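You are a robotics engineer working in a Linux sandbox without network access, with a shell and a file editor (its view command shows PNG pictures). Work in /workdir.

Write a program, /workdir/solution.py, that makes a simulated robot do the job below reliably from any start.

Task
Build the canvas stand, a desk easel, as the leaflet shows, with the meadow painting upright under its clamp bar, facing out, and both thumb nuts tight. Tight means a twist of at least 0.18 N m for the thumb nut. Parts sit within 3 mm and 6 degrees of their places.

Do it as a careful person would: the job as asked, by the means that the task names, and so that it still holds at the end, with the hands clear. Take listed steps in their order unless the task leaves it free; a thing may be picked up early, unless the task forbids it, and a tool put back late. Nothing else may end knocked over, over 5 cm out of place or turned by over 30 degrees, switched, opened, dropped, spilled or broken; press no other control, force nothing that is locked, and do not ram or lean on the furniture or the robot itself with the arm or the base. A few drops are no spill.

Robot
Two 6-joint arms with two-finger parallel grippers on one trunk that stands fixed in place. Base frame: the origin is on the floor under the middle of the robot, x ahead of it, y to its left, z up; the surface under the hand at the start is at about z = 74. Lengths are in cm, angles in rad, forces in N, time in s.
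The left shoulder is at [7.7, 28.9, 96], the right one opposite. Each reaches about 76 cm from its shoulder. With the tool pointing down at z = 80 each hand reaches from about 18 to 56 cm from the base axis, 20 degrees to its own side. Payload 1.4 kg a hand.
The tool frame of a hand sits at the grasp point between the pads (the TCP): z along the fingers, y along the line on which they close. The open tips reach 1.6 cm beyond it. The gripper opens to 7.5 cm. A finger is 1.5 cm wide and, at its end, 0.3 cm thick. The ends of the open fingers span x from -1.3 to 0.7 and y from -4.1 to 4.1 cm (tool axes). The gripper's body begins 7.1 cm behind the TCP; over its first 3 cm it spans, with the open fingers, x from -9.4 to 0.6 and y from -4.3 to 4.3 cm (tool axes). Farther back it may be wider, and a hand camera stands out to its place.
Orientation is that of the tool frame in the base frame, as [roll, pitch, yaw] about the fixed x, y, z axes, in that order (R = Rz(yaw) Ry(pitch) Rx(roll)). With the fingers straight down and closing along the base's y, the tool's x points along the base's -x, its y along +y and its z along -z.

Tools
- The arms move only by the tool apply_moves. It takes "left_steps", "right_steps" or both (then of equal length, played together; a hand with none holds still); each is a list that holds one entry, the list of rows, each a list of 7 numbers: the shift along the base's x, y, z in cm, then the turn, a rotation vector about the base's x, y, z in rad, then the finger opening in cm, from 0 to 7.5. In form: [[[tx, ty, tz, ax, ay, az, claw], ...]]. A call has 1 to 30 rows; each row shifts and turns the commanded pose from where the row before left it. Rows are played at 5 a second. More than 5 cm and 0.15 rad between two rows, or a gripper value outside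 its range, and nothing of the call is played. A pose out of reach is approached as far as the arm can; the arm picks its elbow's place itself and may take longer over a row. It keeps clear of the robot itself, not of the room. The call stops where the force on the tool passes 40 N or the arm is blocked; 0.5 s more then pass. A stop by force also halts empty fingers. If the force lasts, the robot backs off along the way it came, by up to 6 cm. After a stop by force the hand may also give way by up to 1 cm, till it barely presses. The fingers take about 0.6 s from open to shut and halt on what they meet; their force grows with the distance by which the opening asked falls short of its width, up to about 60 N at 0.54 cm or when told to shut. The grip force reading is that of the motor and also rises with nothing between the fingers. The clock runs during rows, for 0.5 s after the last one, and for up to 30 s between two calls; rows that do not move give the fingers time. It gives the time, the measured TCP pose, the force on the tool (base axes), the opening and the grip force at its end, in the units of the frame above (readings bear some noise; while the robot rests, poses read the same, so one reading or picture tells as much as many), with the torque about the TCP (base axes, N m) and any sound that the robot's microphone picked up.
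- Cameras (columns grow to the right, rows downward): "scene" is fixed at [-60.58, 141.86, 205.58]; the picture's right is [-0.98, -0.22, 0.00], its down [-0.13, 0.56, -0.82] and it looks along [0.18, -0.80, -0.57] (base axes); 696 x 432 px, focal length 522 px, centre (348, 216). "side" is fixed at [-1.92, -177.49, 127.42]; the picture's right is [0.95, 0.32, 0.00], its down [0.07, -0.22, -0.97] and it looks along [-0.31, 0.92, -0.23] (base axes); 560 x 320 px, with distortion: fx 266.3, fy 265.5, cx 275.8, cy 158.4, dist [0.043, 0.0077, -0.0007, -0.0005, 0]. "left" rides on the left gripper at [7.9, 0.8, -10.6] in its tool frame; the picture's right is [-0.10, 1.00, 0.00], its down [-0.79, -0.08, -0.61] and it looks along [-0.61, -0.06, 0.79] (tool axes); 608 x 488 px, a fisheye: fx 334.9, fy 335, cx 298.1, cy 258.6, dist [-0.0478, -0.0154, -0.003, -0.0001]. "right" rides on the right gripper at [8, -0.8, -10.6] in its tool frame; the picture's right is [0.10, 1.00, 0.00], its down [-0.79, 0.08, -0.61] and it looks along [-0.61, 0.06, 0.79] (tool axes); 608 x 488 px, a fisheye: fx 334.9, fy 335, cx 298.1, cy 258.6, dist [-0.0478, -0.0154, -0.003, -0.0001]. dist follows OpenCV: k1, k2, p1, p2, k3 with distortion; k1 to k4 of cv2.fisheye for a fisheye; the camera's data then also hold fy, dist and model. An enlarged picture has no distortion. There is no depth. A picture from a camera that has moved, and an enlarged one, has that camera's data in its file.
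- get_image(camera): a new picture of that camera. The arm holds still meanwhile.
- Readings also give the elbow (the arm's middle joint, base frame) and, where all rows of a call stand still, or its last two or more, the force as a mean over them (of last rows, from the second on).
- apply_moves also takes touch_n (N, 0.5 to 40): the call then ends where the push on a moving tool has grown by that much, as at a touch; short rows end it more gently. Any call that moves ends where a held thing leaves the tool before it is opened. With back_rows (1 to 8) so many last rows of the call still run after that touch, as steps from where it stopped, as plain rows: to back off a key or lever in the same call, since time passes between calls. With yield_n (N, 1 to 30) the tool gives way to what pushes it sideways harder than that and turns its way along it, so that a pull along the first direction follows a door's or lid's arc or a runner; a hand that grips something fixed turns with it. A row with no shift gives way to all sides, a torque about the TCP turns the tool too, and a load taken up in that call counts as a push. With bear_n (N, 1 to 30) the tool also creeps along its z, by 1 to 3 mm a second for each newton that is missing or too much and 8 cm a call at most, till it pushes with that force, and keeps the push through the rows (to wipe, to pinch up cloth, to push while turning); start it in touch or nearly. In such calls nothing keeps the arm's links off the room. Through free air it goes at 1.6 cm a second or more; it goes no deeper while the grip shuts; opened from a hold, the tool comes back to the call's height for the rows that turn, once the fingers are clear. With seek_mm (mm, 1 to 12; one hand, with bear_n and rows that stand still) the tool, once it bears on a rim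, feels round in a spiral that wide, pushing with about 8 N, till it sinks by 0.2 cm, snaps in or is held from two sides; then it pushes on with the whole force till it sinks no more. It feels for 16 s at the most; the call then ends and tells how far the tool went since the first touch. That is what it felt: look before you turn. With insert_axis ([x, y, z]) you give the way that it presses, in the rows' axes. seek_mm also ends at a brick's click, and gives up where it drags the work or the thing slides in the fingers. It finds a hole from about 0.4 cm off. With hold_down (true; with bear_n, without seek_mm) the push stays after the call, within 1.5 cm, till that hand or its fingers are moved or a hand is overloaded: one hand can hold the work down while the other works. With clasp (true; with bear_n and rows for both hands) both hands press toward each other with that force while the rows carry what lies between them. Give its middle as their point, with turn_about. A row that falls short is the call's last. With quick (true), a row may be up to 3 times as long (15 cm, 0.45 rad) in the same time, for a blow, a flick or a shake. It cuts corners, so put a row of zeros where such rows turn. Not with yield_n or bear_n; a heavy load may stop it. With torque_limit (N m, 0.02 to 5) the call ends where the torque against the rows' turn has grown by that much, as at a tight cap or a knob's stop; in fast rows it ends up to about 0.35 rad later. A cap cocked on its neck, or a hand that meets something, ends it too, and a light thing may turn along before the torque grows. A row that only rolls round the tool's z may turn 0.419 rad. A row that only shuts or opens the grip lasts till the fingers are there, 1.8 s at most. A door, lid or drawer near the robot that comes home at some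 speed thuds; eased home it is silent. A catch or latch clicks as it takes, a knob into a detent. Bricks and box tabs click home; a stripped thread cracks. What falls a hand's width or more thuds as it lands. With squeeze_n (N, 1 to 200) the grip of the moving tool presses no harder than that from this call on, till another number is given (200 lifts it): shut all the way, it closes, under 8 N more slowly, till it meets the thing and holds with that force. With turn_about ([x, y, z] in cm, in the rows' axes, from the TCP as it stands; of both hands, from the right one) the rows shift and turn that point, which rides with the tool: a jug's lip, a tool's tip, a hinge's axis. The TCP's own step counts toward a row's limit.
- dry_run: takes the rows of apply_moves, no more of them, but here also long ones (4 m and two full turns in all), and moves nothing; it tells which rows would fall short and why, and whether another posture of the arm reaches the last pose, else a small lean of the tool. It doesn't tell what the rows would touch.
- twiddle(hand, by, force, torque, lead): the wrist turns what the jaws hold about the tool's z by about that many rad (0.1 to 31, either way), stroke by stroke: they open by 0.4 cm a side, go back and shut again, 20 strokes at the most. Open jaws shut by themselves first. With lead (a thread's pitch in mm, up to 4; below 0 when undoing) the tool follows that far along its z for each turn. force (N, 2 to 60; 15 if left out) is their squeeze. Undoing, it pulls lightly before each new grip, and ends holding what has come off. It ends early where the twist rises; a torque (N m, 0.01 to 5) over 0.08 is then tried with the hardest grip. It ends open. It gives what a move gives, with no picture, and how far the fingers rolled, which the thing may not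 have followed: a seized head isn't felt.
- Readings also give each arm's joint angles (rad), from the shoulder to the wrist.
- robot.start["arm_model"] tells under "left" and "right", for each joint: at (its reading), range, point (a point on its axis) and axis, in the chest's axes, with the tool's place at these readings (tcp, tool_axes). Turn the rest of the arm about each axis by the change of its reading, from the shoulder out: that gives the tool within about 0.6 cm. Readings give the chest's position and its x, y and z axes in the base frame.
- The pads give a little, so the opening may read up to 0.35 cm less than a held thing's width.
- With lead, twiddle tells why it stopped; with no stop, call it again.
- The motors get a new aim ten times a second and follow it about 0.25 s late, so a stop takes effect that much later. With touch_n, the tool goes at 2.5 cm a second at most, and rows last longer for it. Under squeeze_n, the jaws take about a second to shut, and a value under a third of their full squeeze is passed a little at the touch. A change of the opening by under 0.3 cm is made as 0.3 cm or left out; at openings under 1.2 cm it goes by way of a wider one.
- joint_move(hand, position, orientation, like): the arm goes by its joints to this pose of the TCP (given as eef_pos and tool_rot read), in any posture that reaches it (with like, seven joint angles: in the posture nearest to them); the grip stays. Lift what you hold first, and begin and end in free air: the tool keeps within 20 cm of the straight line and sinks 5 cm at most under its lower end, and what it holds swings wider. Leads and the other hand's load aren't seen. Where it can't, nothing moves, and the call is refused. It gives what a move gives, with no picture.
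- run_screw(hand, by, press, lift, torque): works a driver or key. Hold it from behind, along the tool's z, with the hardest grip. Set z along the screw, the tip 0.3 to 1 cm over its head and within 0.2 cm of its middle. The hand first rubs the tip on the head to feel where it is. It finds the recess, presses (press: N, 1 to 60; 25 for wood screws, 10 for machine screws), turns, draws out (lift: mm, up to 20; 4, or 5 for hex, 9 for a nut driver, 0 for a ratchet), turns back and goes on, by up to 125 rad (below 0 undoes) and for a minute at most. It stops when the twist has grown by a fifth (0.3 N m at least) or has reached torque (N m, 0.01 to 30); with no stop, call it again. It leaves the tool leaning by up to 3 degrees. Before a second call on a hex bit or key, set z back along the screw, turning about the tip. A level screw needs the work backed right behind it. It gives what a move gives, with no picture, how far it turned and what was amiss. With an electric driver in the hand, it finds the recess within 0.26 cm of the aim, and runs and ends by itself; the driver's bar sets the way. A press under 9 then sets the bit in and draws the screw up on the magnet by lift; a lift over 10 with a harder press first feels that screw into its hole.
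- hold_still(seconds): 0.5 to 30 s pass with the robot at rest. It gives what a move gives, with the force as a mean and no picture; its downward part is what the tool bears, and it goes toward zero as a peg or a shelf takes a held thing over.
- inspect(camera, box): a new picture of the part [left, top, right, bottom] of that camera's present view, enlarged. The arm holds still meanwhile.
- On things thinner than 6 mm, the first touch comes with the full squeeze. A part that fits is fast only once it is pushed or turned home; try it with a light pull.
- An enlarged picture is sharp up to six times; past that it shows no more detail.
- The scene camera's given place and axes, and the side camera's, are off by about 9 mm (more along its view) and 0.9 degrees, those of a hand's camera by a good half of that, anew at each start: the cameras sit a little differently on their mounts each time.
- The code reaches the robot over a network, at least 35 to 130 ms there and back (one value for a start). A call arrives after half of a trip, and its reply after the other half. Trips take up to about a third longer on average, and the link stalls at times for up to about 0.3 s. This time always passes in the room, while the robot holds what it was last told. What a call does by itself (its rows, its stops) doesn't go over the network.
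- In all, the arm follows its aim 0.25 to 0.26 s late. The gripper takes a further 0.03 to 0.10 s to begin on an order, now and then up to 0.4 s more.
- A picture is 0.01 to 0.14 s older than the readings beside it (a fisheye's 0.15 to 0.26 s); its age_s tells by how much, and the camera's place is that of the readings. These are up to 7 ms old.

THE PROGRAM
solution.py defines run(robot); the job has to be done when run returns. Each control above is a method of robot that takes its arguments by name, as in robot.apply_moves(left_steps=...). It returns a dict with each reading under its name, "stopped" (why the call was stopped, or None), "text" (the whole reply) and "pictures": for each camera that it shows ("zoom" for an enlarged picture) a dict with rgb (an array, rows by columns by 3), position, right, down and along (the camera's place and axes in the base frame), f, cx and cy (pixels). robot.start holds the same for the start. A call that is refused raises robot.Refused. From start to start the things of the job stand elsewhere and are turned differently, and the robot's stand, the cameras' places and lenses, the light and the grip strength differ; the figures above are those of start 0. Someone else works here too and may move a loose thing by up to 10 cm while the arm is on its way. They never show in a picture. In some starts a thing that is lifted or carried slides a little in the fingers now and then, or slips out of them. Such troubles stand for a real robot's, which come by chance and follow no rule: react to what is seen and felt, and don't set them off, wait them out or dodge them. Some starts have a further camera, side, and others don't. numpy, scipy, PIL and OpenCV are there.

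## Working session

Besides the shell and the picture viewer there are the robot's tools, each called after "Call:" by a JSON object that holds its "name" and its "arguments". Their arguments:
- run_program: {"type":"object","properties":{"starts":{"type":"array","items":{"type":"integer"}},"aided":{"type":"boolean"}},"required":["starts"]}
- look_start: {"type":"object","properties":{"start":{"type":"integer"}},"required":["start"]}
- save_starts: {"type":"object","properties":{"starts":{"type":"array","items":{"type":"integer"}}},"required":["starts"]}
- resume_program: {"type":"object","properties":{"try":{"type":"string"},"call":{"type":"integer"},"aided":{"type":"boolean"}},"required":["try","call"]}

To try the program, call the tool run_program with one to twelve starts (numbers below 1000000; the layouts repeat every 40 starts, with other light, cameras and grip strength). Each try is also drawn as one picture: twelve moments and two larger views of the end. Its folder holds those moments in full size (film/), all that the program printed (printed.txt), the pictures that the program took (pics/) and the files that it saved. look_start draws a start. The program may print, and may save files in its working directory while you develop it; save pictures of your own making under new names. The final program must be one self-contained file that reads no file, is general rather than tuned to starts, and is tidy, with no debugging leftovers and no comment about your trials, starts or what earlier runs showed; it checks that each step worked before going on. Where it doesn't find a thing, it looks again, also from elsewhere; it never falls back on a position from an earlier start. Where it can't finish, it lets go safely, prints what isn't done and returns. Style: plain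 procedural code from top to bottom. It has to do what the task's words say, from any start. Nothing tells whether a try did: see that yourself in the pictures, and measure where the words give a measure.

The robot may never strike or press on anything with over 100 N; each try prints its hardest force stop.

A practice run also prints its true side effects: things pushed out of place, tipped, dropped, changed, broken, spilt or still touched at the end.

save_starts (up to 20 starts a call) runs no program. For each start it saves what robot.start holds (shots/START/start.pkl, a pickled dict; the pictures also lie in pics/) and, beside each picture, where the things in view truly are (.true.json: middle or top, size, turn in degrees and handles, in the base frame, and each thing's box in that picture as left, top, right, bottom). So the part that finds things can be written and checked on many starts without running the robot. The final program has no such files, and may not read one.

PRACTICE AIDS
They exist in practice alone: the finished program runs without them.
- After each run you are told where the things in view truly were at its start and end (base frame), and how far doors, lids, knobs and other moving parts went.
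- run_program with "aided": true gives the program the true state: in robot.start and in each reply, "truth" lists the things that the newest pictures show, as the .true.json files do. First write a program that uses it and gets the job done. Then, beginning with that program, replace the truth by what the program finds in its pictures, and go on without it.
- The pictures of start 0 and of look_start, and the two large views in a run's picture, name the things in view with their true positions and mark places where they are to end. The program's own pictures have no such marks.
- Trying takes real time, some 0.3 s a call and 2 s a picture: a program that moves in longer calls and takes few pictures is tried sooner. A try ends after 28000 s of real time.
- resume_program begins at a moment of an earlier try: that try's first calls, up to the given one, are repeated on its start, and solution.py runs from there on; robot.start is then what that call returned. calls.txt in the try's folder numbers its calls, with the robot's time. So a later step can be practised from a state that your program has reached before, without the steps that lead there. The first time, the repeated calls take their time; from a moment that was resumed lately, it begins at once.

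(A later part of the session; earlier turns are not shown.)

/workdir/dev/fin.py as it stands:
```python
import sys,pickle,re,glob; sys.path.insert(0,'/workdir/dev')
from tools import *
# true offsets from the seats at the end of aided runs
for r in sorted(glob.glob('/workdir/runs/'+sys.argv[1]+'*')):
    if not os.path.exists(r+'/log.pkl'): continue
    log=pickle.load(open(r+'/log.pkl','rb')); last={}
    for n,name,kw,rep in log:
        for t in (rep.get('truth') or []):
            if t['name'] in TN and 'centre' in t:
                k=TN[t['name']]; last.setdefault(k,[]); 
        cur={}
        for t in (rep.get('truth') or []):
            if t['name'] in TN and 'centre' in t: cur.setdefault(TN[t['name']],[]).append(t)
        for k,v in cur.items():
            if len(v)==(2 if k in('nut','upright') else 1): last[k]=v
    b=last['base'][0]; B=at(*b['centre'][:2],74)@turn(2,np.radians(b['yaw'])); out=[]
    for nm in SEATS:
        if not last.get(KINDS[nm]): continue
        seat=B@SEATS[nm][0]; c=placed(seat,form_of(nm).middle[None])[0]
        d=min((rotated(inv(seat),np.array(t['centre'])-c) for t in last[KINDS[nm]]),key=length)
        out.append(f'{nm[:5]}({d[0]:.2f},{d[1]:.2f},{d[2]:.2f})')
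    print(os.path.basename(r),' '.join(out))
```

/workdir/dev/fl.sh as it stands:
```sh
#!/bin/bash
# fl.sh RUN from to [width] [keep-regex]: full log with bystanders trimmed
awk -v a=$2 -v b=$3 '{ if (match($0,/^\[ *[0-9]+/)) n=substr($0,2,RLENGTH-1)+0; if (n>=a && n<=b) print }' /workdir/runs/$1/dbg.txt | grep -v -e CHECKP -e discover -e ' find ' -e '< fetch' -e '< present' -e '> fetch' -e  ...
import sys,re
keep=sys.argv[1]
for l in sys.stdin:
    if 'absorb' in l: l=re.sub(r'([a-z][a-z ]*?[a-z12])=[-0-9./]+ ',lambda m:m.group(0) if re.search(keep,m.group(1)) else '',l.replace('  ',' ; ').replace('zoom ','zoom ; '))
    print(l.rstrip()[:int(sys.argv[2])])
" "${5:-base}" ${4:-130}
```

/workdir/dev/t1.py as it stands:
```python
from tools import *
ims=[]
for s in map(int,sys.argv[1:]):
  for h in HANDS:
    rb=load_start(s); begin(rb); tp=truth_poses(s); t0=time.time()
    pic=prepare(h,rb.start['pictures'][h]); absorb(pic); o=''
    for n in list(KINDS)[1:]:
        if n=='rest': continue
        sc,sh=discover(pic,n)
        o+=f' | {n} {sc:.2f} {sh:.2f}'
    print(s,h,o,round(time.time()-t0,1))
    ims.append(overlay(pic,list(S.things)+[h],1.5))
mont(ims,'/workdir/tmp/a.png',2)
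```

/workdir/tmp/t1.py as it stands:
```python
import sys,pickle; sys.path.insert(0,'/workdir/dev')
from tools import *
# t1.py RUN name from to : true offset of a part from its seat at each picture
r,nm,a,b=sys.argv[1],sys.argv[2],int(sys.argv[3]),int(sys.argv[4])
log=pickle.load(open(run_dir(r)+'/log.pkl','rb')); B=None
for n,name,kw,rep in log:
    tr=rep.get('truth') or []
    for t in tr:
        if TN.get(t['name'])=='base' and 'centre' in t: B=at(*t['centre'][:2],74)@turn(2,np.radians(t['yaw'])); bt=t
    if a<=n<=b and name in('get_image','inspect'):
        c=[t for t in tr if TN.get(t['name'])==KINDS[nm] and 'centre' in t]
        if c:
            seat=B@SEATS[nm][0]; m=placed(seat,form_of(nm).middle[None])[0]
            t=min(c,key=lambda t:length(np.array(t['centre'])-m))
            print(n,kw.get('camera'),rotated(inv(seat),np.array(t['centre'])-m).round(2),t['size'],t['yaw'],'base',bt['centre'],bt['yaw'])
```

Call:
{"name": "run_program", "arguments": {"starts": [42,94,20,61,22,23,64,26,27,28], "aided": true}}

```text
start 42: the program ran to its end; ended at 1527 s after 788 calls; force stops 0; side effects: none; picture: runs/035_start42/film.png
truly, at the start (base frame, cm): easel base middle [55.3, -7.8, 77.2], turned -90.0 degrees; easel upright middle [52.0, 7.3, 74.6], turned -93.0 degrees; easel upright middle [50.5, 11.8, 74.6], turned -89.0 degrees; easel ledge middle [45.6, 24.6, 75.0], turned -153.0 degrees; back rail middle [51.1, -54.8, 74.9], turned 165.0 degrees; clamp bar middle [55.5, -34.5, 75.0], turned 3.0 degrees; head rail middle [50.4, -28.2, 74.6], turned 3.0 degrees; poppy meadow painting middle [76.7, -26.1, 81.3], turned -90.0 degrees; small brush cup middle [39.6, 36.8, 76.1], turned 67.0 degrees; thumb nut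 middle [65.8, -22.3, 74.7], turned -160.0 degrees; thumb nut middle [42.1, -18.4, 74.7], turned -167.0 degrees
truly, at the end (base frame, cm): easel base middle [42.0, -14.1, 77.2], turned 90.0 degrees; easel upright middle [37.5, -8.1, 88.0], turned -90.0 degrees; easel upright middle [37.5, -20.1, 88.0], turned -90.0 degrees; easel ledge middle [40.3, -14.1, 81.5], turned 90.0 degrees; back rail middle [37.2, -14.1, 89.3], turned -90.0 degrees; clamp bar middle [37.3, -14.1, 94.9], turned 90.0 degrees; head rail middle [35.3, -14.1, 97.6], turned 90.0 degrees; poppy meadow painting middle [39.7, -14.0, 88.4], turned 90.0 degrees; small brush cup middle [47.7, -6.6, 78.3], turned -105.0 degrees; thumb nut middle [35.2, -8.1, 98.9], turned 61.0 degrees; thumb nut middle [35.2, -20.1, 98.9], turned 8.0 degrees
[519] Setback: the nut 1 is not where it was.
[618] The nut 1 is tightened to about 0.33 N m.
[744] The nut 2 is tightened to about 0.34 N m.
[788] The stand is built.
calls 788 clock 1527.4 real 2528

start 94: the program ran to its end; ended at 1272 s after 623 calls; force stops 0; side effects: none; picture: runs/035_start94/film.png
truly, at the start (base frame, cm): easel base middle [51.2, -4.4, 77.2], turned -90.0 degrees; easel upright middle [43.8, 11.7, 74.6], turned -94.0 degrees; easel upright middle [41.4, 18.6, 74.6], turned -82.0 degrees; easel ledge middle [46.9, 44.3, 75.0], turned 151.0 degrees; back rail middle [35.9, -16.4, 74.9], turned -98.0 degrees; clamp bar middle [50.6, -27.4, 75.0], turned 180.0 degrees; head rail middle [45.5, -46.0, 74.6], turned -158.0 degrees; poppy meadow painting middle [69.5, -23.1, 81.3], turned -88.0 degrees; small brush cup middle [38.4, 32.4, 76.1], turned -20.0 degrees; thumb nut middle [69.5, -1.2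, 74.7], turned -109.0 degrees; thumb nut middle [30.8, 5.3, 74.7], turned 15.0 degrees; canvas rest middle [69.5, -23.1, 75.4], turned -88.0 degrees
truly, at the end (base frame, cm): easel base middle [40.0, -12.1, 77.2], turned 104.0 degrees; easel upright middle [37.2, -19.1, 88.0], turned -76.0 degrees; easel upright middle [34.3, -7.5, 88.0], turned -76.0 degrees; easel ledge middle [38.4, -12.6, 81.5], turned 104.0 degrees; back rail middle [35.4, -13.3, 89.3], turned 104.0 degrees; clamp bar middle [35.5, -13.4, 94.9], turned 104.0 degrees; head rail middle [33.6, -13.9, 97.6], turned -76.0 degrees; poppy meadow painting middle [37.9, -12.6, 88.4], turned 104.0 degrees; small brush cup middle [38.4, 32.4, 76.1], turned -20.0 degrees; thumb nut middle [68.6, 4.6, 74.7], turned -147.0 degrees; thumb nut middle [35.0, -19.8, 98.9], turned 80.0 degrees
[432] Setback: the clamp bar left the fingers.
[621] The nut 1 is tightened to about 0.33 N m.
[621] Setback: the nut 2 is out of reach.
[621] Setback: the nut 2 is out of reach.
[621] Setback: the nut 2 is out of reach.
[621] Setback: the nut 2 is out of reach.
[621] Setback: the nut 2 is out of reach.
[621] Setback: the nut 2 is out of reach.
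[621] Setback: the nut 2 is out of reach.
[621] Giving up: there were too many setbacks.
[623] Not done: nut 2, cup.
calls 623 clock 1272.3 real 2137

start 20: the program ran to its end; ended at 1488 s after 798 calls; force stops 0; side effects: none; picture: runs/035_start20/film.png
truly, at the start (base frame, cm): easel base middle [60.1, -1.9, 77.2], turned -176.0 degrees; easel upright middle [44.3, 17.2, 74.6], turned -88.0 degrees; easel upright middle [42.9, 21.9, 74.6], turned -89.0 degrees; easel ledge middle [49.1, 27.9, 75.0], turned -3.0 degrees; back rail middle [36.5, -6.7, 74.9], turned 166.0 degrees; clamp bar middle [39.7, -22.6, 75.0], turned -7.0 degrees; head rail middle [44.0, -32.1, 74.6], turned 12.0 degrees; poppy meadow painting middle [60.7, -30.0, 81.3], turned -64.0 degrees; small brush cup middle [37.1, 37.9, 76.1], turned -42.0 degrees; thumb nut middle [57.2, 11.0, 74.7], turned 136.0 degrees; thumb nut middle [42.6, 2.0, 74.7], turned -67.0 degrees; canvas rest middle [60.7, -30.0, 75.4], turned -64.0 degrees
truly, at the end (base frame, cm): easel base middle [40.1, -17.8, 77.2], turned 104.0 degrees; easel upright middle [37.3, -24.6, 88.0], turned 104.0 degrees; easel upright middle [34.3, -13.1, 88.0], turned -76.0 degrees; easel ledge middle [38.4, -18.2, 81.5], turned 104.0 degrees; back rail middle [35.5, -18.9, 89.3], turned -76.0 degrees; clamp bar middle [35.5, -18.9, 94.9], turned 104.0 degrees; head rail middle [33.6, -19.4, 97.6], turned -76.0 degrees; poppy meadow painting middle [37.9, -18.4, 88.4], turned 104.0 degrees; small brush cup middle [43.7, -9.1, 78.3], turned 157.0 degrees; thumb nut middle [32.0, -13.7, 98.9], turned 21.0 degrees; thumb nut middle [35.0, -25.2, 98.9], turned -71.0 degrees
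[36] Setback: the back rail is not where it was.
[625] The nut 1 is tightened to about 0.34 N m.
[749] The nut 2 is tightened to about 0.31 N m.
[798] The stand is built.
calls 798 clock 1487.8 real 2467

start 61: the program ran to its end; ended at 1679 s after 872 calls; force stops 0; side effects: none; picture: runs/035_start61/film.png
truly, at the start (base frame, cm): easel base middle [50.0, 14.1, 77.2], turned 86.0 degrees; easel upright middle [46.6, 28.2, 74.6], turned -90.0 degrees; easel upright middle [43.8, 33.8, 74.6], turned -89.0 degrees; easel ledge middle [50.9, 51.9, 75.0], turned 68.0 degrees; back rail middle [68.4, 7.0, 74.9], turned 49.0 degrees; clamp bar middle [42.2, -13.5, 75.0], turned -5.0 degrees; head rail middle [35.2, -29.1, 74.6], turned 119.0 degrees; poppy meadow painting middle [58.5, -12.6, 81.3], turned -97.0 degrees; small brush cup middle [35.6, 42.1, 76.1], turned 105.0 degrees; thumb nut middle [37.3, 10.5, 74.7], turned 157.0 degrees; thumb nut middle [38.4, -5.7, 74.7], turned -174.0 degrees
truly, at the end (base frame, cm): easel base middle [38.5, 12.2, 77.2], turned 83.0 degrees; easel upright middle [33.4, 6.8, 88.0], turned -97.0 degrees; easel upright middle [34.8, 18.7, 88.0], turned -97.0 degrees; easel ledge middle [36.8, 12.4, 81.5], turned 83.0 degrees; back rail middle [33.8, 12.8, 89.3], turned 83.0 degrees; clamp bar middle [33.9, 12.7, 94.9], turned 83.0 degrees; head rail middle [31.9, 13.0, 97.6], turned -97.0 degrees; poppy meadow painting middle [36.2, 12.4, 88.4], turned 83.0 degrees; small brush cup middle [45.0, 19.0, 78.3], turned -46.0 degrees; thumb nut middle [32.5, 18.9, 98.9], turned 178.0 degrees; thumb nut middle [31.1, 7.1, 98.9], turned -150.0 degrees
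[99] Setback: the upright 1 left the fingers.
[217] Setback: no free way was found for the left hand.
[218] Setback: no free way was found for the left hand.
[503] Setback: the clamp bar is not where it was.
[610] Setback: the nut 1 left the fingers.
[724] The nut 1 is tightened to about 0.32 N m.
[828] The nut 2 is tightened to about 0.40 N m.
[872] The stand is built.
calls 872 clock 1679.0 real 2753

start 22: the program ran to its end; ended at 1627 s after 789 calls; force stops 0; side effects: none; picture: runs/035_start22/film.png
truly, at the start (base frame, cm): easel base middle [53.3, 7.1, 77.2], turned -86.0 degrees; easel upright middle [54.4, 22.1, 74.6], turned -94.0 degrees; easel upright middle [51.2, 26.6, 74.6], turned -90.0 degrees; easel ledge middle [40.9, 40.2, 75.0], turned -62.0 degrees; back rail middle [45.0, -9.4, 74.9], turned 0.0 degrees; clamp bar middle [42.4, -19.8, 75.0], turned -5.0 degrees; head rail middle [51.4, -34.9, 74.6], turned 59.0 degrees; poppy meadow painting middle [64.9, -18.3, 81.3], turned -52.0 degrees; small brush cup middle [54.8, 43.1, 76.1], turned 156.0 degrees; thumb nut middle [67.6, 31.5, 74.7], turned 17.0 degrees; thumb nut middle [38.4, 6.2, 74.7], turned -61.0 degrees
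truly, at the end (base frame, cm): easel base middle [42.9, 12.0, 77.2], turned 91.0 degrees; easel upright middle [38.5, 6.0, 88.0], turned -89.0 degrees; easel upright middle [38.4, 17.9, 88.0], turned -90.0 degrees; easel ledge middle [41.2, 12.0, 81.5], turned 90.0 degrees; back rail middle [38.1, 12.0, 89.3], turned 91.0 degrees; clamp bar middle [38.2, 12.0, 94.9], turned 90.0 degrees; head rail middle [36.3, 12.0, 97.6], turned 90.0 degrees; poppy meadow painting middle [40.6, 12.1, 88.4], turned 90.0 degrees; small brush cup middle [48.5, 19.6, 78.3], turned 107.0 degrees; thumb nut middle [36.0, 17.9, 98.9], turned -109.0 degrees; thumb nut middle [36.1, 6.0, 98.9], turned 131.0 degrees
[168] Setback: no free way was found for the left hand.
[170] Setback: no free way was found for the left hand.
[319] Setback: the back rail left the fingers.
[630] The nut 1 is tightened to about 0.38 N m.
[746] The nut 2 is tightened to about 0.34 N m.
[789] The stand is built.
calls 789 clock 1627.0 real 2624

start 23: the program ran to its end; ended at 1479 s after 771 calls; force stops 0; side effects: none; picture: runs/035_start23/film.png
truly, at the start (base frame, cm): easel base middle [50.6, -2.7, 77.2], turned -100.0 degrees; easel upright middle [41.1, 16.9, 74.6], turned -87.0 degrees; easel upright middle [44.1, 22.1, 74.6], turned -87.0 degrees; easel ledge middle [34.6, 34.8, 75.0], turned 48.0 degrees; back rail middle [47.7, -41.3, 74.9], turned 17.0 degrees; clamp bar middle [36.0, -21.1, 75.0], turned 5.0 degrees; head rail middle [38.5, -29.7, 74.6], turned -12.0 degrees; poppy meadow painting middle [66.6, -20.9, 81.3], turned -92.0 degrees; small brush cup middle [53.3, 30.1, 76.1], turned -113.0 degrees; thumb nut middle [26.7, 4.0, 74.7], turned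 112.0 degrees; thumb nut middle [34.3, 10.7, 74.7], turned 25.0 degrees; canvas rest middle [66.6, -20.9, 75.4], turned -92.0 degrees
truly, at the end (base frame, cm): easel base middle [39.1, -10.7, 77.2], turned 109.0 degrees; easel upright middle [36.9, -17.8, 88.0], turned 109.0 degrees; easel upright middle [33.0, -6.5, 88.0], turned -71.0 degrees; easel ledge middle [37.5, -11.2, 81.5], turned 109.0 degrees; back rail middle [34.6, -12.2, 89.3], turned -71.0 degrees; clamp bar middle [34.7, -12.2, 94.9], turned 109.0 degrees; head rail middle [32.8, -12.8, 97.6], turned -71.0 degrees; poppy meadow painting middle [36.9, -11.3, 88.4], turned 109.0 degrees; small brush cup middle [42.1, -1.8, 78.3], turned 122.0 degrees; thumb nut middle [34.6, -18.5, 98.9], turned 9.0 degrees; thumb nut middle [30.8, -7.3, 98.9], turned 141.0 degrees
[596] The nut 1 is tightened to about 0.34 N m.
[718] The nut 2 is tightened to about 0.41 N m.
[771] The stand is built.
calls 771 clock 1478.7 real 2410

start 64: the program ran to its end; ended at 1640 s after 865 calls; force stops 0; side effects: none; picture: runs/035_start64/film.png
truly, at the start (base frame, cm): easel base middle [44.8, -8.2, 77.2], turned -99.0 degrees; easel upright middle [44.6, 7.2, 74.6], turned -87.0 degrees; easel upright middle [43.7, 16.6, 74.6], turned -91.0 degrees; easel ledge middle [35.3, 29.8, 75.0], turned 130.0 degrees; back rail middle [27.2, -14.8, 74.9], turned 61.0 degrees; clamp bar middle [38.6, -39.6, 75.0], turned -51.0 degrees; head rail middle [65.2, -24.6, 74.6], turned -59.0 degrees; poppy meadow painting middle [54.0, -34.7, 81.3], turned -88.0 degrees; small brush cup middle [49.5, 30.4, 76.1], turned 176.0 degrees; thumb nut middle [28.7, -2.9, 74.7], turned -86.0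 degrees; thumb nut middle [67.2, -8.4, 74.7], turned 151.0 degrees; canvas rest middle [54.0, -34.7, 75.4], turned -88.0 degrees; leaflet middle [72.0, 18.3, 87.3], turned -81.0 degrees
truly, at the end (base frame, cm): easel base middle [37.7, -16.6, 77.2], turned 112.0 degrees; easel upright middle [35.9, -23.8, 88.0], turned -67.0 degrees; easel upright middle [31.3, -12.8, 88.0], turned -68.0 degrees; easel ledge middle [36.1, -17.2, 81.5], turned 112.0 degrees; back rail middle [33.3, -18.4, 89.3], turned -68.0 degrees; clamp bar middle [33.4, -18.4, 94.9], turned 112.0 degrees; head rail middle [31.6, -19.1, 97.6], turned 112.0 degrees; poppy meadow painting middle [35.6, -17.5, 88.4], turned 112.0 degrees; small brush cup middle [40.1, -7.5, 78.4], turned 52.0 degrees; thumb nut middle [33.7, -24.7, 98.9], turned 160.0 degrees; thumb nut middle [29.2, -13.7, 98.9], turned -106.0 degrees; canvas rest middle [53.6, -34.7, 75.4], turned -88.0 degrees
[712] The nut 1 is tightened to about 0.35 N m.
[814] The nut 2 is tightened to about 0.31 N m.
[865] The stand is built.
calls 865 clock 1640.4 real 2769

start 26: the program crashed; ended at 2620 s after 1468 calls; force stops 0; side effects: ez nut1 is still touched; picture: runs/035_start26/film.png
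truly, at the start (base frame, cm): easel base middle [55.3, 6.0, 77.2], turned 176.0 degrees; easel upright middle [54.6, 20.1, 74.6], turned -102.0 degrees; easel upright middle [46.2, 28.2, 74.6], turned -88.0 degrees; easel ledge middle [45.9, 40.8, 75.0], turned 175.0 degrees; back rail middle [55.8, -33.2, 74.9], turned -179.0 degrees; clamp bar middle [52.9, -12.3, 75.0], turned -26.0 degrees; head rail middle [46.6, -25.8, 74.6], turned 4.0 degrees; poppy meadow painting middle [67.7, -17.1, 81.3], turned -73.0 degrees; small brush cup middle [39.0, 19.9, 76.1], turned -90.0 degrees; thumb nut middle [36.7, 8.8, 74.7], turned 112.0 degrees; thumb nut middle [38.2, -6.8, 74.7], turned -133.0 degrees
truly, at the end (base frame, cm): easel base middle [45.2, -19.0, 77.2], turned 109.0 degrees; easel upright middle [42.9, -26.1, 88.0], turned 108.0 degrees; easel upright middle [39.2, -14.7, 88.0], turned -71.0 degrees; easel ledge middle [43.6, -19.5, 81.5], turned 108.0 degrees; back rail middle [40.7, -20.5, 89.3], turned -72.0 degrees; clamp bar middle [40.8, -20.5, 94.9], turned 108.0 degrees; head rail middle [39.0, -21.0, 97.6], turned -72.0 degrees; poppy meadow painting middle [43.0, -19.7, 88.3], turned 108.0 degrees; small brush cup middle [39.0, 19.9, 76.1], turned -90.0 degrees; thumb nut middle [36.9, -15.5, 98.9], turned -129.0 degrees; thumb nut middle [40.7, -26.8, 98.9], turned 19.0 degrees; canvas rest middle [65.8, -17.7, 75.4], turned -73.0 degrees
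[180] Setback: the upright 2 left the fingers.
[191] Setback: the upright 2 is not where it was.
[262] Setback: the ledge left the fingers.
[663] The nut 1 is tightened to about 0.35 N m.
[677] Setback: the nut 2 left the fingers.
calls 1468 clock 2620.0 real 4502
Traceback (most recent call last):
  File "solution.py", line 2556, in run
    try: _run(Proxy(robot))
         ~~~~^^^^^^^^^^^^^^
  File "solution.py", line 2458, in run
    persist(build, name)
    ~~~~~~~^^^^^^^^^^^^^
  File "solution.py", line 2435, in persist
    return step(*arguments)
  File "solution.py", line 2447, in build
    screw(name)
    ~~~~~^^^^^^
  File "solution.py", line 2542, in g
    try: r=f(*a,**k)
           ~^^^^^^^^
  File "solution.py", line 2388, in screw
    twist = tighten(hand, name, first) if firm else 0
            ~~~~~~~^^^^^^^^^^^^^^^^^^^
  File "solution.py", line 2542, in g
    try: r=f(*a,**k)
           ~^^^^^^^^
  File "solution.py", line 2363, in tighten
    swing(hand, name, angle, 0.3)
    ~~~~~^^^^^^^^^^^^^^^^^^^^^^^^
  File "solution.py", line 2356, in swing
    return follow(hand, joints[1:], pace, **options)
  File "solution.py", line 1362, in follow
    return play(hand, np.vstack([steps, np.zeros((1 + (count > 3), 6))]), **options)
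  File "solution.py", line 1337, in play
    reply = note(S.robot.apply_moves(**{hand + "_steps": [rows[first:first + 30]]}, **options))
                 ~~~~~~~~~~~~~~~~~~~^^^^^^^^^^^^^^^^^^^^^^^^^^^^^^^^^^^^^^^^^^^^^^^^^^^^^^^^^^
  File "solution.py", line 2484, in call
    if time.time()-D.t0>LIMIT: raise SystemError('dev time limit')
                               ^^^^^^^^^^^^^^^^^^^^^^^^^^^^^^^^^^^
SystemError: dev time limit

start 27: the program ran to its end; ended at 1662 s after 889 calls; force stops 0; side effects: none; picture: runs/035_start27/film.png
truly, at the start (base frame, cm): easel base middle [56.1, 12.0, 77.2], turned -90.0 degrees; easel upright middle [56.1, 27.5, 74.6], turned -90.0 degrees; easel upright middle [55.5, 31.7, 74.6], turned -87.0 degrees; easel ledge middle [58.7, 44.9, 75.0], turned 56.0 degrees; back rail middle [46.0, -3.7, 74.9], turned -4.0 degrees; clamp bar middle [47.6, -12.2, 75.0], turned -4.0 degrees; head rail middle [47.2, -33.2, 74.6], turned -49.0 degrees; poppy meadow painting middle [64.1, -13.1, 81.3], turned -66.0 degrees; small brush cup middle [35.1, 21.7, 76.1], turned 157.0 degrees; thumb nut middle [40.3, 46.1, 74.7], turned 87.0 degrees; thumb nut middle [43.6, 12.5, 74.7], turned 0.0 degrees
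truly, at the end (base frame, cm): easel base middle [47.3, -28.0, 77.2], turned 84.0 degrees; easel upright middle [43.6, -21.6, 88.0], turned -97.0 degrees; easel upright middle [42.2, -33.5, 88.0], turned 83.0 degrees; easel ledge middle [45.6, -27.9, 81.5], turned 84.0 degrees; back rail middle [42.6, -27.5, 89.3], turned 84.0 degrees; clamp bar middle [42.6, -27.5, 94.9], turned 84.0 degrees; head rail middle [40.7, -27.2, 97.6], turned 84.0 degrees; poppy meadow painting middle [45.0, -27.8, 88.4], turned 84.0 degrees; small brush cup middle [53.8, -21.3, 78.3], turned 170.0 degrees; thumb nut middle [41.2, -21.3, 98.9], turned 124.0 degrees; thumb nut middle [39.9, -33.2, 98.9], turned 71.0 degrees
[277] Setback: the left hand does not get to the ledge.
[302] Setback: the ledge is not where it was.
[699] The nut 1 is tightened to about 0.33 N m.
[823] The nut 2 is tightened to about 0.31 N m.
[889] The stand is built.
calls 889 clock 1662.4 real 2669

start 28: the program ran to its end; ended at 1609 s after 840 calls; force stops 0; side effects: none; picture: runs/035_start28/film.png
truly, at the start (base frame, cm): easel base middle [50.1, -6.3, 77.2], turned -75.0 degrees; easel upright middle [49.7, 12.3, 74.6], turned -95.0 degrees; easel upright middle [42.0, 19.8, 74.6], turned -92.0 degrees; easel ledge middle [39.3, 32.1, 75.0], turned -175.0 degrees; back rail middle [56.8, -49.4, 74.9], turned 139.0 degrees; clamp bar middle [46.1, -27.4, 75.0], turned -168.0 degrees; head rail middle [37.9, -39.1, 74.6], turned -143.0 degrees; poppy meadow painting middle [68.7, -20.2, 81.3], turned -103.0 degrees; small brush cup middle [55.4, 37.1, 76.1], turned -139.0 degrees; thumb nut middle [65.6, -1.9, 74.7], turned 141.0 degrees; thumb nut middle [32.4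, 14.2, 74.7], turned 78.0 degrees
truly, at the end (base frame, cm): easel base middle [39.7, -11.9, 77.2], turned 105.0 degrees; easel upright middle [36.9, -18.8, 88.0], turned -76.0 degrees; easel upright middle [33.9, -7.3, 88.0], turned -75.0 degrees; easel ledge middle [38.0, -12.4, 81.5], turned 105.0 degrees; back rail middle [35.1, -13.2, 89.3], turned -75.0 degrees; clamp bar middle [35.2, -13.1, 94.9], turned 105.0 degrees; head rail middle [33.3, -13.6, 97.6], turned -75.0 degrees; poppy meadow painting middle [37.5, -12.5, 88.4], turned 105.0 degrees; small brush cup middle [43.3, -3.2, 78.3], turned 155.0 degrees; thumb nut middle [34.7, -19.4, 98.9], turned -104.0 degrees; thumb nut middle [31.6, -7.9, 98.9], turned -143.0 degrees
[77] Setback: the upright 1 is not where it was.
[691] The nut 1 is tightened to about 0.35 N m.
[795] The nut 2 is tightened to about 0.36 N m.
[840] The stand is built.
calls 840 clock 1608.6 real 2586
```

```bash
cd /workdir && python3 dev/fin.py 035; bash dev/fl.sh 035_start26 663 1468 140 | grep -E "after sink|PRINT|TROUBLE|> take|> put_down|> screw|> mount|< tighten|is_home|STOPPED" | head -40
```

```text
035_start20 uprig(0.08,0.28,0.13) uprig(-0.04,0.41,0.16) ledge(0.02,0.14,0.07) back (0.05,0.05,0.02) paint(-0.05,0.31,0.10) clamp(0.05,0.10,0.00) head (0.02,0.26,0.15) nut 1(0.05,0.04,0.13) nut 2(-0.06,0.17,0.16) cup(0.07,0.08,0.05)
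035_start22 uprig(0.08,0.42,0.16) uprig(-0.02,0.32,0.14) ledge(0.03,0.09,0.07) back (0.08,0.12,0.04) paint(0.14,0.33,0.11) clamp(0.08,0.07,-0.00) head (0.12,0.17,0.13) nut 1(0.12,0.20,0.16) nut 2(0.02,0.10,0.14) cup(0.00,-0.05,0.05)
035_start23 uprig(0.00,0.31,0.14) uprig(-0.04,0.32,0.14) ledge(0.05,0.07,0.06) back (0.05,0.06,0.02) paint(0.15,0.31,0.10) clamp(0.01,0.02,-0.01) head (0.07,0.21,0.14) nut 1(0.09,0.09,0.14) nut 2(-0.08,0.04,0.13) cup(-0.06,-0.05,0.05)
035_start26 uprig(0.04,0.40,0.15) uprig(0.02,0.19,0.12) ledge(0.05,0.07,0.06) back (0.05,0.06,0.02) paint(0.05,0.36,0.01) clamp(0.01,0.02,-0.01) head (0.13,0.09,0.11) nut 1(0.09,0.09,0.14) nut 2(0.01,0.01,0.12) cup(31.30,-1.12,-2.15)
035_start27 uprig(-0.00,0.42,0.16) uprig(-0.02,0.27,0.13) ledge(-0.08,0.09,0.07) back (0.01,0.05,0.02) paint(-0.04,0.34,0.11) clamp(0.01,0.09,0.00) head (0.11,0.22,0.14) nut 1(0.05,0.12,0.15) nut 2(0.03,0.07,0.14) cup(-0.16,-0.08,0.05)
035_start28 uprig(0.06,0.41,0.16) uprig(-0.06,0.33,0.14) ledge(-0.04,0.16,0.08) back (-0.07,0.10,0.03) paint(-0.01,0.31,0.10) clamp(0.01,0.03,-0.01) head (0.01,0.19,0.13) nut 1(0.05,0.07,0.14) nut 2(-0.04,0.09,0.14) cup(-0.03,-0.05,0.05)
035_start42 uprig(-0.00,0.42,0.16) uprig(-0.00,0.42,0.16) ledge(-0.00,0.09,0.07) back (-0.00,0.12,0.04) paint(0.10,0.33,0.11) clamp(-0.00,0.07,-0.00) head (-0.00,0.27,0.15) nut 1(-0.00,0.10,0.14) nut 2(-0.00,0.10,0.14) cup(0.00,-0.02,0.05)
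035_start61 uprig(0.02,0.32,0.14) uprig(0.00,0.38,0.15) ledge(-0.01,0.10,0.07) back (0.02,0.06,0.02) paint(-0.08,0.34,0.11) clamp(-0.06,-0.00,-0.02) head (-0.01,0.22,0.14) nut 1(0.04,0.02,0.13) nut 2(-0.08,0.07,0.14) cup(0.04,0.06,0.05)
035_start64 uprig(-0.00,0.29,0.13) uprig(-0.08,0.43,0.16) ledge(0.04,0.10,0.07) back (-0.02,0.08,0.03) paint(-0.05,0.32,0.10) clamp(-0.06,0.03,-0.01) head (-0.03,0.16,0.13) nut 1(-0.01,0.04,0.13) nut 2(-0.13,0.09,0.14) cup(0.04,0.05,0.15)
035_start94 uprig(-0.11,0.33,0.14) uprig(-0.16,0.34,0.14) ledge(-0.10,0.06,0.06) back (-0.05,0.08,0.03) paint(0.02,0.19,0.08) clamp(-0.17,0.05,-0.01) head (-0.20,0.22,0.14) nut 1(-0.26,0.02,0.12) nut 2(-12.26,0.02,0.12) cup(36.07,-3.53,-2.15)
[ 663 1287.6] PRINT The nut 1 is tightened to about 0.35 N m.
[ 663 1287.6] > mount nut 2
[ 663 1287.6] > take right nut 2 0
[ 676 1310.5] STOPPED apply_moves stopped in row 5 (right hand): the held thing left the tool; the commanded pose is now the measured one
[ 677 1311.6] < mount nut 2 TROUBLE the nut 2 left the fingers
[ 677 1311.6] PRINT Setback: the nut 2 left the fingers.
[ 677 1311.6] > mount nut 2
[ 683 1323.9] > take left nut 2
[ 694 1349.9] > put_down nut 2
[ 706 1374.9] > take left nut 2
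[ 718 1398.3] > put_down nut 2
[ 728 1421.9] > take right nut 2 0
[ 771 1488.7]    after sink [0.05 0.07 0.81]
[ 783 1507.7]    is_home nut 2 True [ 0.01  0.09 -0.29] rot [ 0.29 -0.08  0.01] nut 2:(-0.1,-0.6,-0.3) base:(-0.1,-0.7,0.2)
[ 783 1507.7] > screw nut 2
[ 789 1524.6] STOPPED apply_moves stopped in row 1 (right hand): the held thing left the tool; the commanded pose is now the measured one
[ 806 1553.5] < tighten right nut 2 2.0 0 35.8s
[ 810 1559.4] STOPPED apply_moves stopped in row 6 (right hand): the torque grew by the amount asked; the commanded pose is now the measured
[ 826 1578.5] < tighten right nut 2 2.0 0 37.0s
[ 848 1614.2] < tighten right nut 2 2.0 0 37.2s
[ 869 1648.4] < tighten right nut 2 2.0 0 31.1s
[ 891 1683.6] < tighten right nut 2 2.0 0 41.4s
[ 913 1718.4] < tighten right nut 2 2.0 0 31.3s
[ 936 1754.1] < tighten right nut 2 2.0 0 30.9s
[ 957 1788.1] < tighten right nut 2 2.0 0 32.3s
[ 980 1823.8] < tighten right nut 2 2.0 0 24.4s
[1000 1857.1] < tighten right nut 2 2.0 0 34.5s
[1021 1890.4] < tighten right nut 2 2.0 0 28.7s
[1041 1924.0] < tighten right nut 2 2.0 0 34.9s
[1063 1958.9] < tighten right nut 2 2.0 0 31.9s
[1083 1992.0] < tighten right nut 2 2.0 0 29.7s
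[1103 2024.7] < tighten right nut 2 2.0 0 21.6s
[1124 2059.1] < tighten right nut 2 2.0 0 23.2s
[1144 2091.6] < tighten right nut 2 2.0 0 25.2s
[1163 2123.6] < tighten right nut 2 2.0 0 30.0s
[1184 2157.8] < tighten right nut 2 2.0 0 36.1s
[1203 2189.9] < tighten right nut 2 2.0 0 30.2s
[1224 2223.9] < tighten right nut 2 2.0 0 27.9s
[1244 2256.8] < tighten right nut 2 2.0 0 37.0s
[1266 2291.1] < tighten right nut 2 2.0 0 36.9s
```

```bash
cd /workdir && bash dev/fl.sh 035_start94 0 625 170 | grep -E "PRINT|TROUBLE|> take|> put_down|> drag|slid|> mount|choose_site|clear_site" | head -60; python3 tmp/t1.py 035_start94 "nut 2" 30 120 | cut -c1-100 | awk 'NR%3==0' | head -20
```

```text
[  32   91.7] > drag nut 2 right
[  41  117.5]    slid [-1.37  3.09] -0.07 [-2.5, -6.1, 5.9]
[  42  122.2]    slid [-3.79  6.37] 0.19 [7.6, -2.8, 5.1]
[  49  134.0] > choose_site
[  49  134.0] < choose_site   38.3s
[  49  134.0] > clear_site
[  49  134.0] > take right back rail
[  58  172.6] > put_down back rail
[  68  190.7] < clear_site   68.0s
[  68  190.7] > take left base
[  78  206.7] > put_down base
[  87  224.9] > take right base 24
[  98  247.3] > put_down base
[ 107  264.1] > clear_site
[ 107  264.1] < clear_site   0.9s
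[ 107  264.1] > mount upright 1
[ 107  264.1] > take right upright 1
[ 205  421.6] > mount upright 2
[ 205  421.6] > take left upright 2
[ 260  516.4] > mount ledge
[ 260  516.4] > take left ledge 415
[ 314  616.7] > mount back rail
[ 314  616.7] > take right back rail 298
[ 367  709.0] > mount painting
[ 367  709.0] > take right painting 106
[ 422  825.7] > mount clamp bar
[ 422  825.7] > take right clamp bar 90
[ 432  842.3] < take right clamp bar 90 TROUBLE the clamp bar left the fingers
[ 432  842.3] < mount clamp bar TROUBLE the clamp bar left the fingers
[ 432  842.3] PRINT Setback: the clamp bar left the fingers.
[ 432  842.3] > mount clamp bar
[ 438  856.1] > take right clamp bar 90
[ 480  933.5] > mount head rail
[ 480  933.5] > take right head rail 226
[ 523  998.1] > mount nut 1
[ 523  998.1] > take right nut 1 1
[ 621 1235.4] PRINT The nut 1 is tightened to about 0.33 N m.
[ 621 1235.4] > mount nut 2
[ 621 1235.4] < mount nut 2 TROUBLE the nut 2 is out of reach
[ 621 1235.4] PRINT Setback: the nut 2 is out of reach.
[ 621 1235.4] > mount nut 2
[ 621 1235.4] < mount nut 2 TROUBLE the nut 2 is out of reach
[ 621 1235.4] PRINT Setback: the nut 2 is out of reach.
[ 621 1235.4] > mount nut 2
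[ 621 1235.4] < mount nut 2 TROUBLE the nut 2 is out of reach
[ 621 1235.4] PRINT Setback: the nut 2 is out of reach.
[ 621 1235.4] > mount nut 2
[ 621 1235.4] < mount nut 2 TROUBLE the nut 2 is out of reach
[ 621 1235.4] PRINT Setback: the nut 2 is out of reach.
[ 621 1235.4] > mount nut 2
[ 621 1235.4] < mount nut 2 TROUBLE the nut 2 is out of reach
[ 621 1235.4] PRINT Setback: the nut 2 is out of reach.
[ 621 1235.4] > mount nut 2
[ 621 1235.4] < mount nut 2 TROUBLE the nut 2 is out of reach
[ 621 1235.4] PRINT Setback: the nut 2 is out of reach.
[ 621 1235.4] > mount nut 2
[ 621 1235.4] < mount nut 2 TROUBLE the nut 2 is out of reach
[ 621 1235.4] PRINT Setback: the nut 2 is out of reach.
[ 621 1235.4] PRINT Giving up: there were too many setbacks.
[ 623 1272.3] PRINT Not done: nut 2, cup.
36 right [ -9.2   16.34 -21.17] [2.6, 2.6, 1.4] -109.0 base [51.2, -4.4, 77.2] -90.0
52 right [-13.3   16.98 -21.03] [2.6, 2.6, 1.4] -147.0 base [50.2, -4.0, 77.2] -86.0
61 right [-13.3   16.98 -21.03] [2.6, 2.6, 1.4] -147.0 base [50.2, -4.0, 77.2] -86.0
71 left [-13.3   16.98 -21.03] [2.6, 2.6, 1.4] -147.0 base [50.2, -4.0, 77.2] -86.0
80 left [  1.22 -16.69 -28.12] [2.6, 2.6, 1.4] 15.0 base [40.1, -9.0, 82.0] -172.0
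91 right [  0.39 -16.   -27.98] [2.6, 2.6, 1.4] 15.0 base [38.7, -8.7, 77.2] -174.0
100 right [ 12.52   3.3  -23.91] [2.6, 2.6, 1.4] 15.0 base [40.4, -11.3, 81.7] 105.0
110 right [ 13.11   3.05 -23.97] [2.6, 2.6, 1.4] 15.0 base [40.0, -12.1, 77.2] 104.0
```

```bash
cd /workdir && bash dev/fl.sh 035_start26 677 730 200 | grep -E "discover|take|put_down|PRINT" | head -30; python3 tmp/z1.py 035_start26 "nut 2" 2.5 $(ls runs/035_start26/st | sed 's/.pkl//' | awk '$1+0>677 && $1+0<795 {print $1+0}' | awk 'NR%3==1' | head -15)
```

```text
[ 677 1311.6] PRINT Setback: the nut 2 left the fingers.
[ 683 1323.9] > take left nut 2
[ 694 1349.9] < take left nut 2  24.8s
[ 694 1349.9] > put_down nut 2
[ 703 1368.0] < put_down nut 2  26.3s
[ 706 1374.9] > take left nut 2
[ 718 1398.3] < take left nut 2  20.8s
[ 718 1398.3] > put_down nut 2
[ 728 1421.9] < put_down nut 2  30.8s
[ 728 1421.9] > take right nut 2 0Traceback (most recent call last):
  File "/workdir/tmp/z1.py", line 7, in <module>
    cam=camera_chain(h,S.x)[0]; c=middle_of(name); p=placed(inv(cam),c[None])[0]; u=project(lens,p); w=lens['f']*R/length(p)
                                  ~~~~~~~~~^^^^^^
  File "/workdir/tmp/prog.py", line 508, in middle_of
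    return placed(where(name), form_of(name).middle[None])[0]
                  ~~~~~^^^^^^
  File "/workdir/tmp/prog.py", line 500, in where
    return chain(name, S.x)[0]
           ~~~~~^^^^^^^^^^^
  File "/workdir/tmp/prog.py", line 484, in chain
    thing = S.things[name]
            ~~~~~~~~^^^^^^
KeyError: 'nut 2'
```

View /workdir/tmp/b.png

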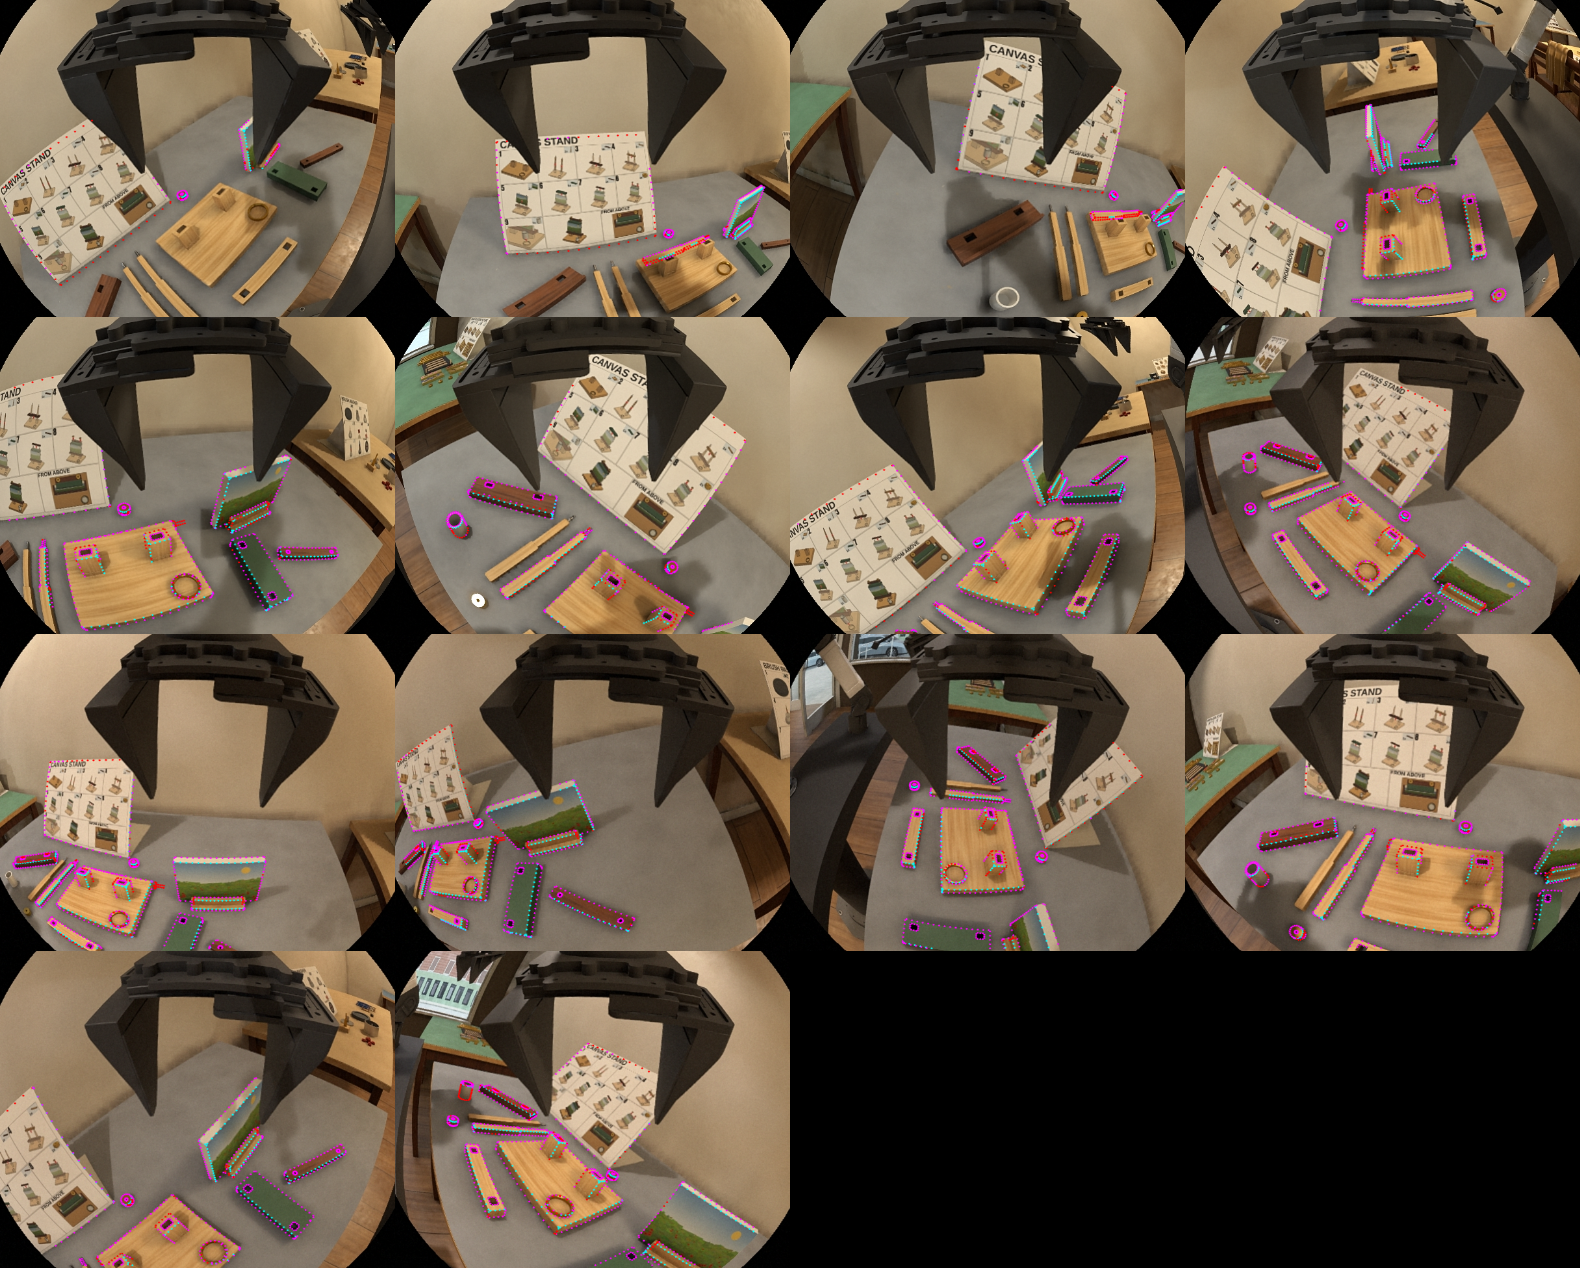

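```bash
cd /workdir && grep -E "discover nut 2" runs/035_start26/dbg.txt | tail -8 | cut -c1-120; python3 tmp/z1.py 035_start26 "nut 2" 2.5 $(ls runs/035_start26/st | sed 's/.pkl//' | awk '$1+0>683 && $1+0<795 {print $1+0}' | awk 'NR%3==1' | head -12); python3 tmp/t1.py 035_start26 "nut 2" 677 735 | cut -c1-70
```

```text
[   5    9.9]   discover nut 2 True [-0.  0.  1.] nut 2:(-0.0,0.1,-0.0)
[ 680 1316.3]   discover nut 2 True [ 0. -0. -1.] 
[ 683 1323.9]   discover nut 2 True [-0. -0. -1.] 
[ 706 1374.9]   discover nut 2 True [0. 1. 0.] nut 2:(-0.1,-0.9,-0.0)
694 left [-12.12   0.13   0.15] [2.6, 2.6, 1.4] 23.0 base [45.9, -19.2
697 left [-12.12   0.13   0.15] [2.6, 2.6, 1.4] 23.0 base [45.9, -19.2
699 left [-12.12   0.13   0.15] [2.6, 2.6, 1.4] 23.0 base [45.9, -19.2
703 left [-12.12   0.13   0.15] [2.6, 2.6, 1.4] 23.0 base [45.9, -19.2
706 left [-12.12   0.13   0.15] [2.6, 2.6, 1.4] 23.0 base [45.9, -19.2
709 left [-12.12   0.13   0.15] [2.6, 2.6, 1.4] 23.0 base [45.9, -19.2
713 left [-12.12   0.13   0.15] [2.6, 2.6, 1.4] 23.0 base [45.9, -19.2
718 left [-12.12   0.13   0.15] [2.6, 2.6, 1.4] 23.0 base [45.9, -19.2
721 left [-12.12   0.13   0.15] [2.6, 2.6, 1.4] 23.0 base [45.9, -19.2
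724 left [-12.12   0.13   0.15] [2.6, 2.6, 1.4] 23.0 base [45.9, -19.2
728 left [-12.12   0.13   0.15] [2.6, 2.6, 1.4] 23.0 base [45.9, -19.2
732 right [-12.12   0.13   0.15] [2.6, 2.6, 1.4] 23.0 base [45.9, -19.
734 right [-12.12   0.13   0.15] [2.6, 2.6, 1.4] 23.0 base [45.9, -19.
```

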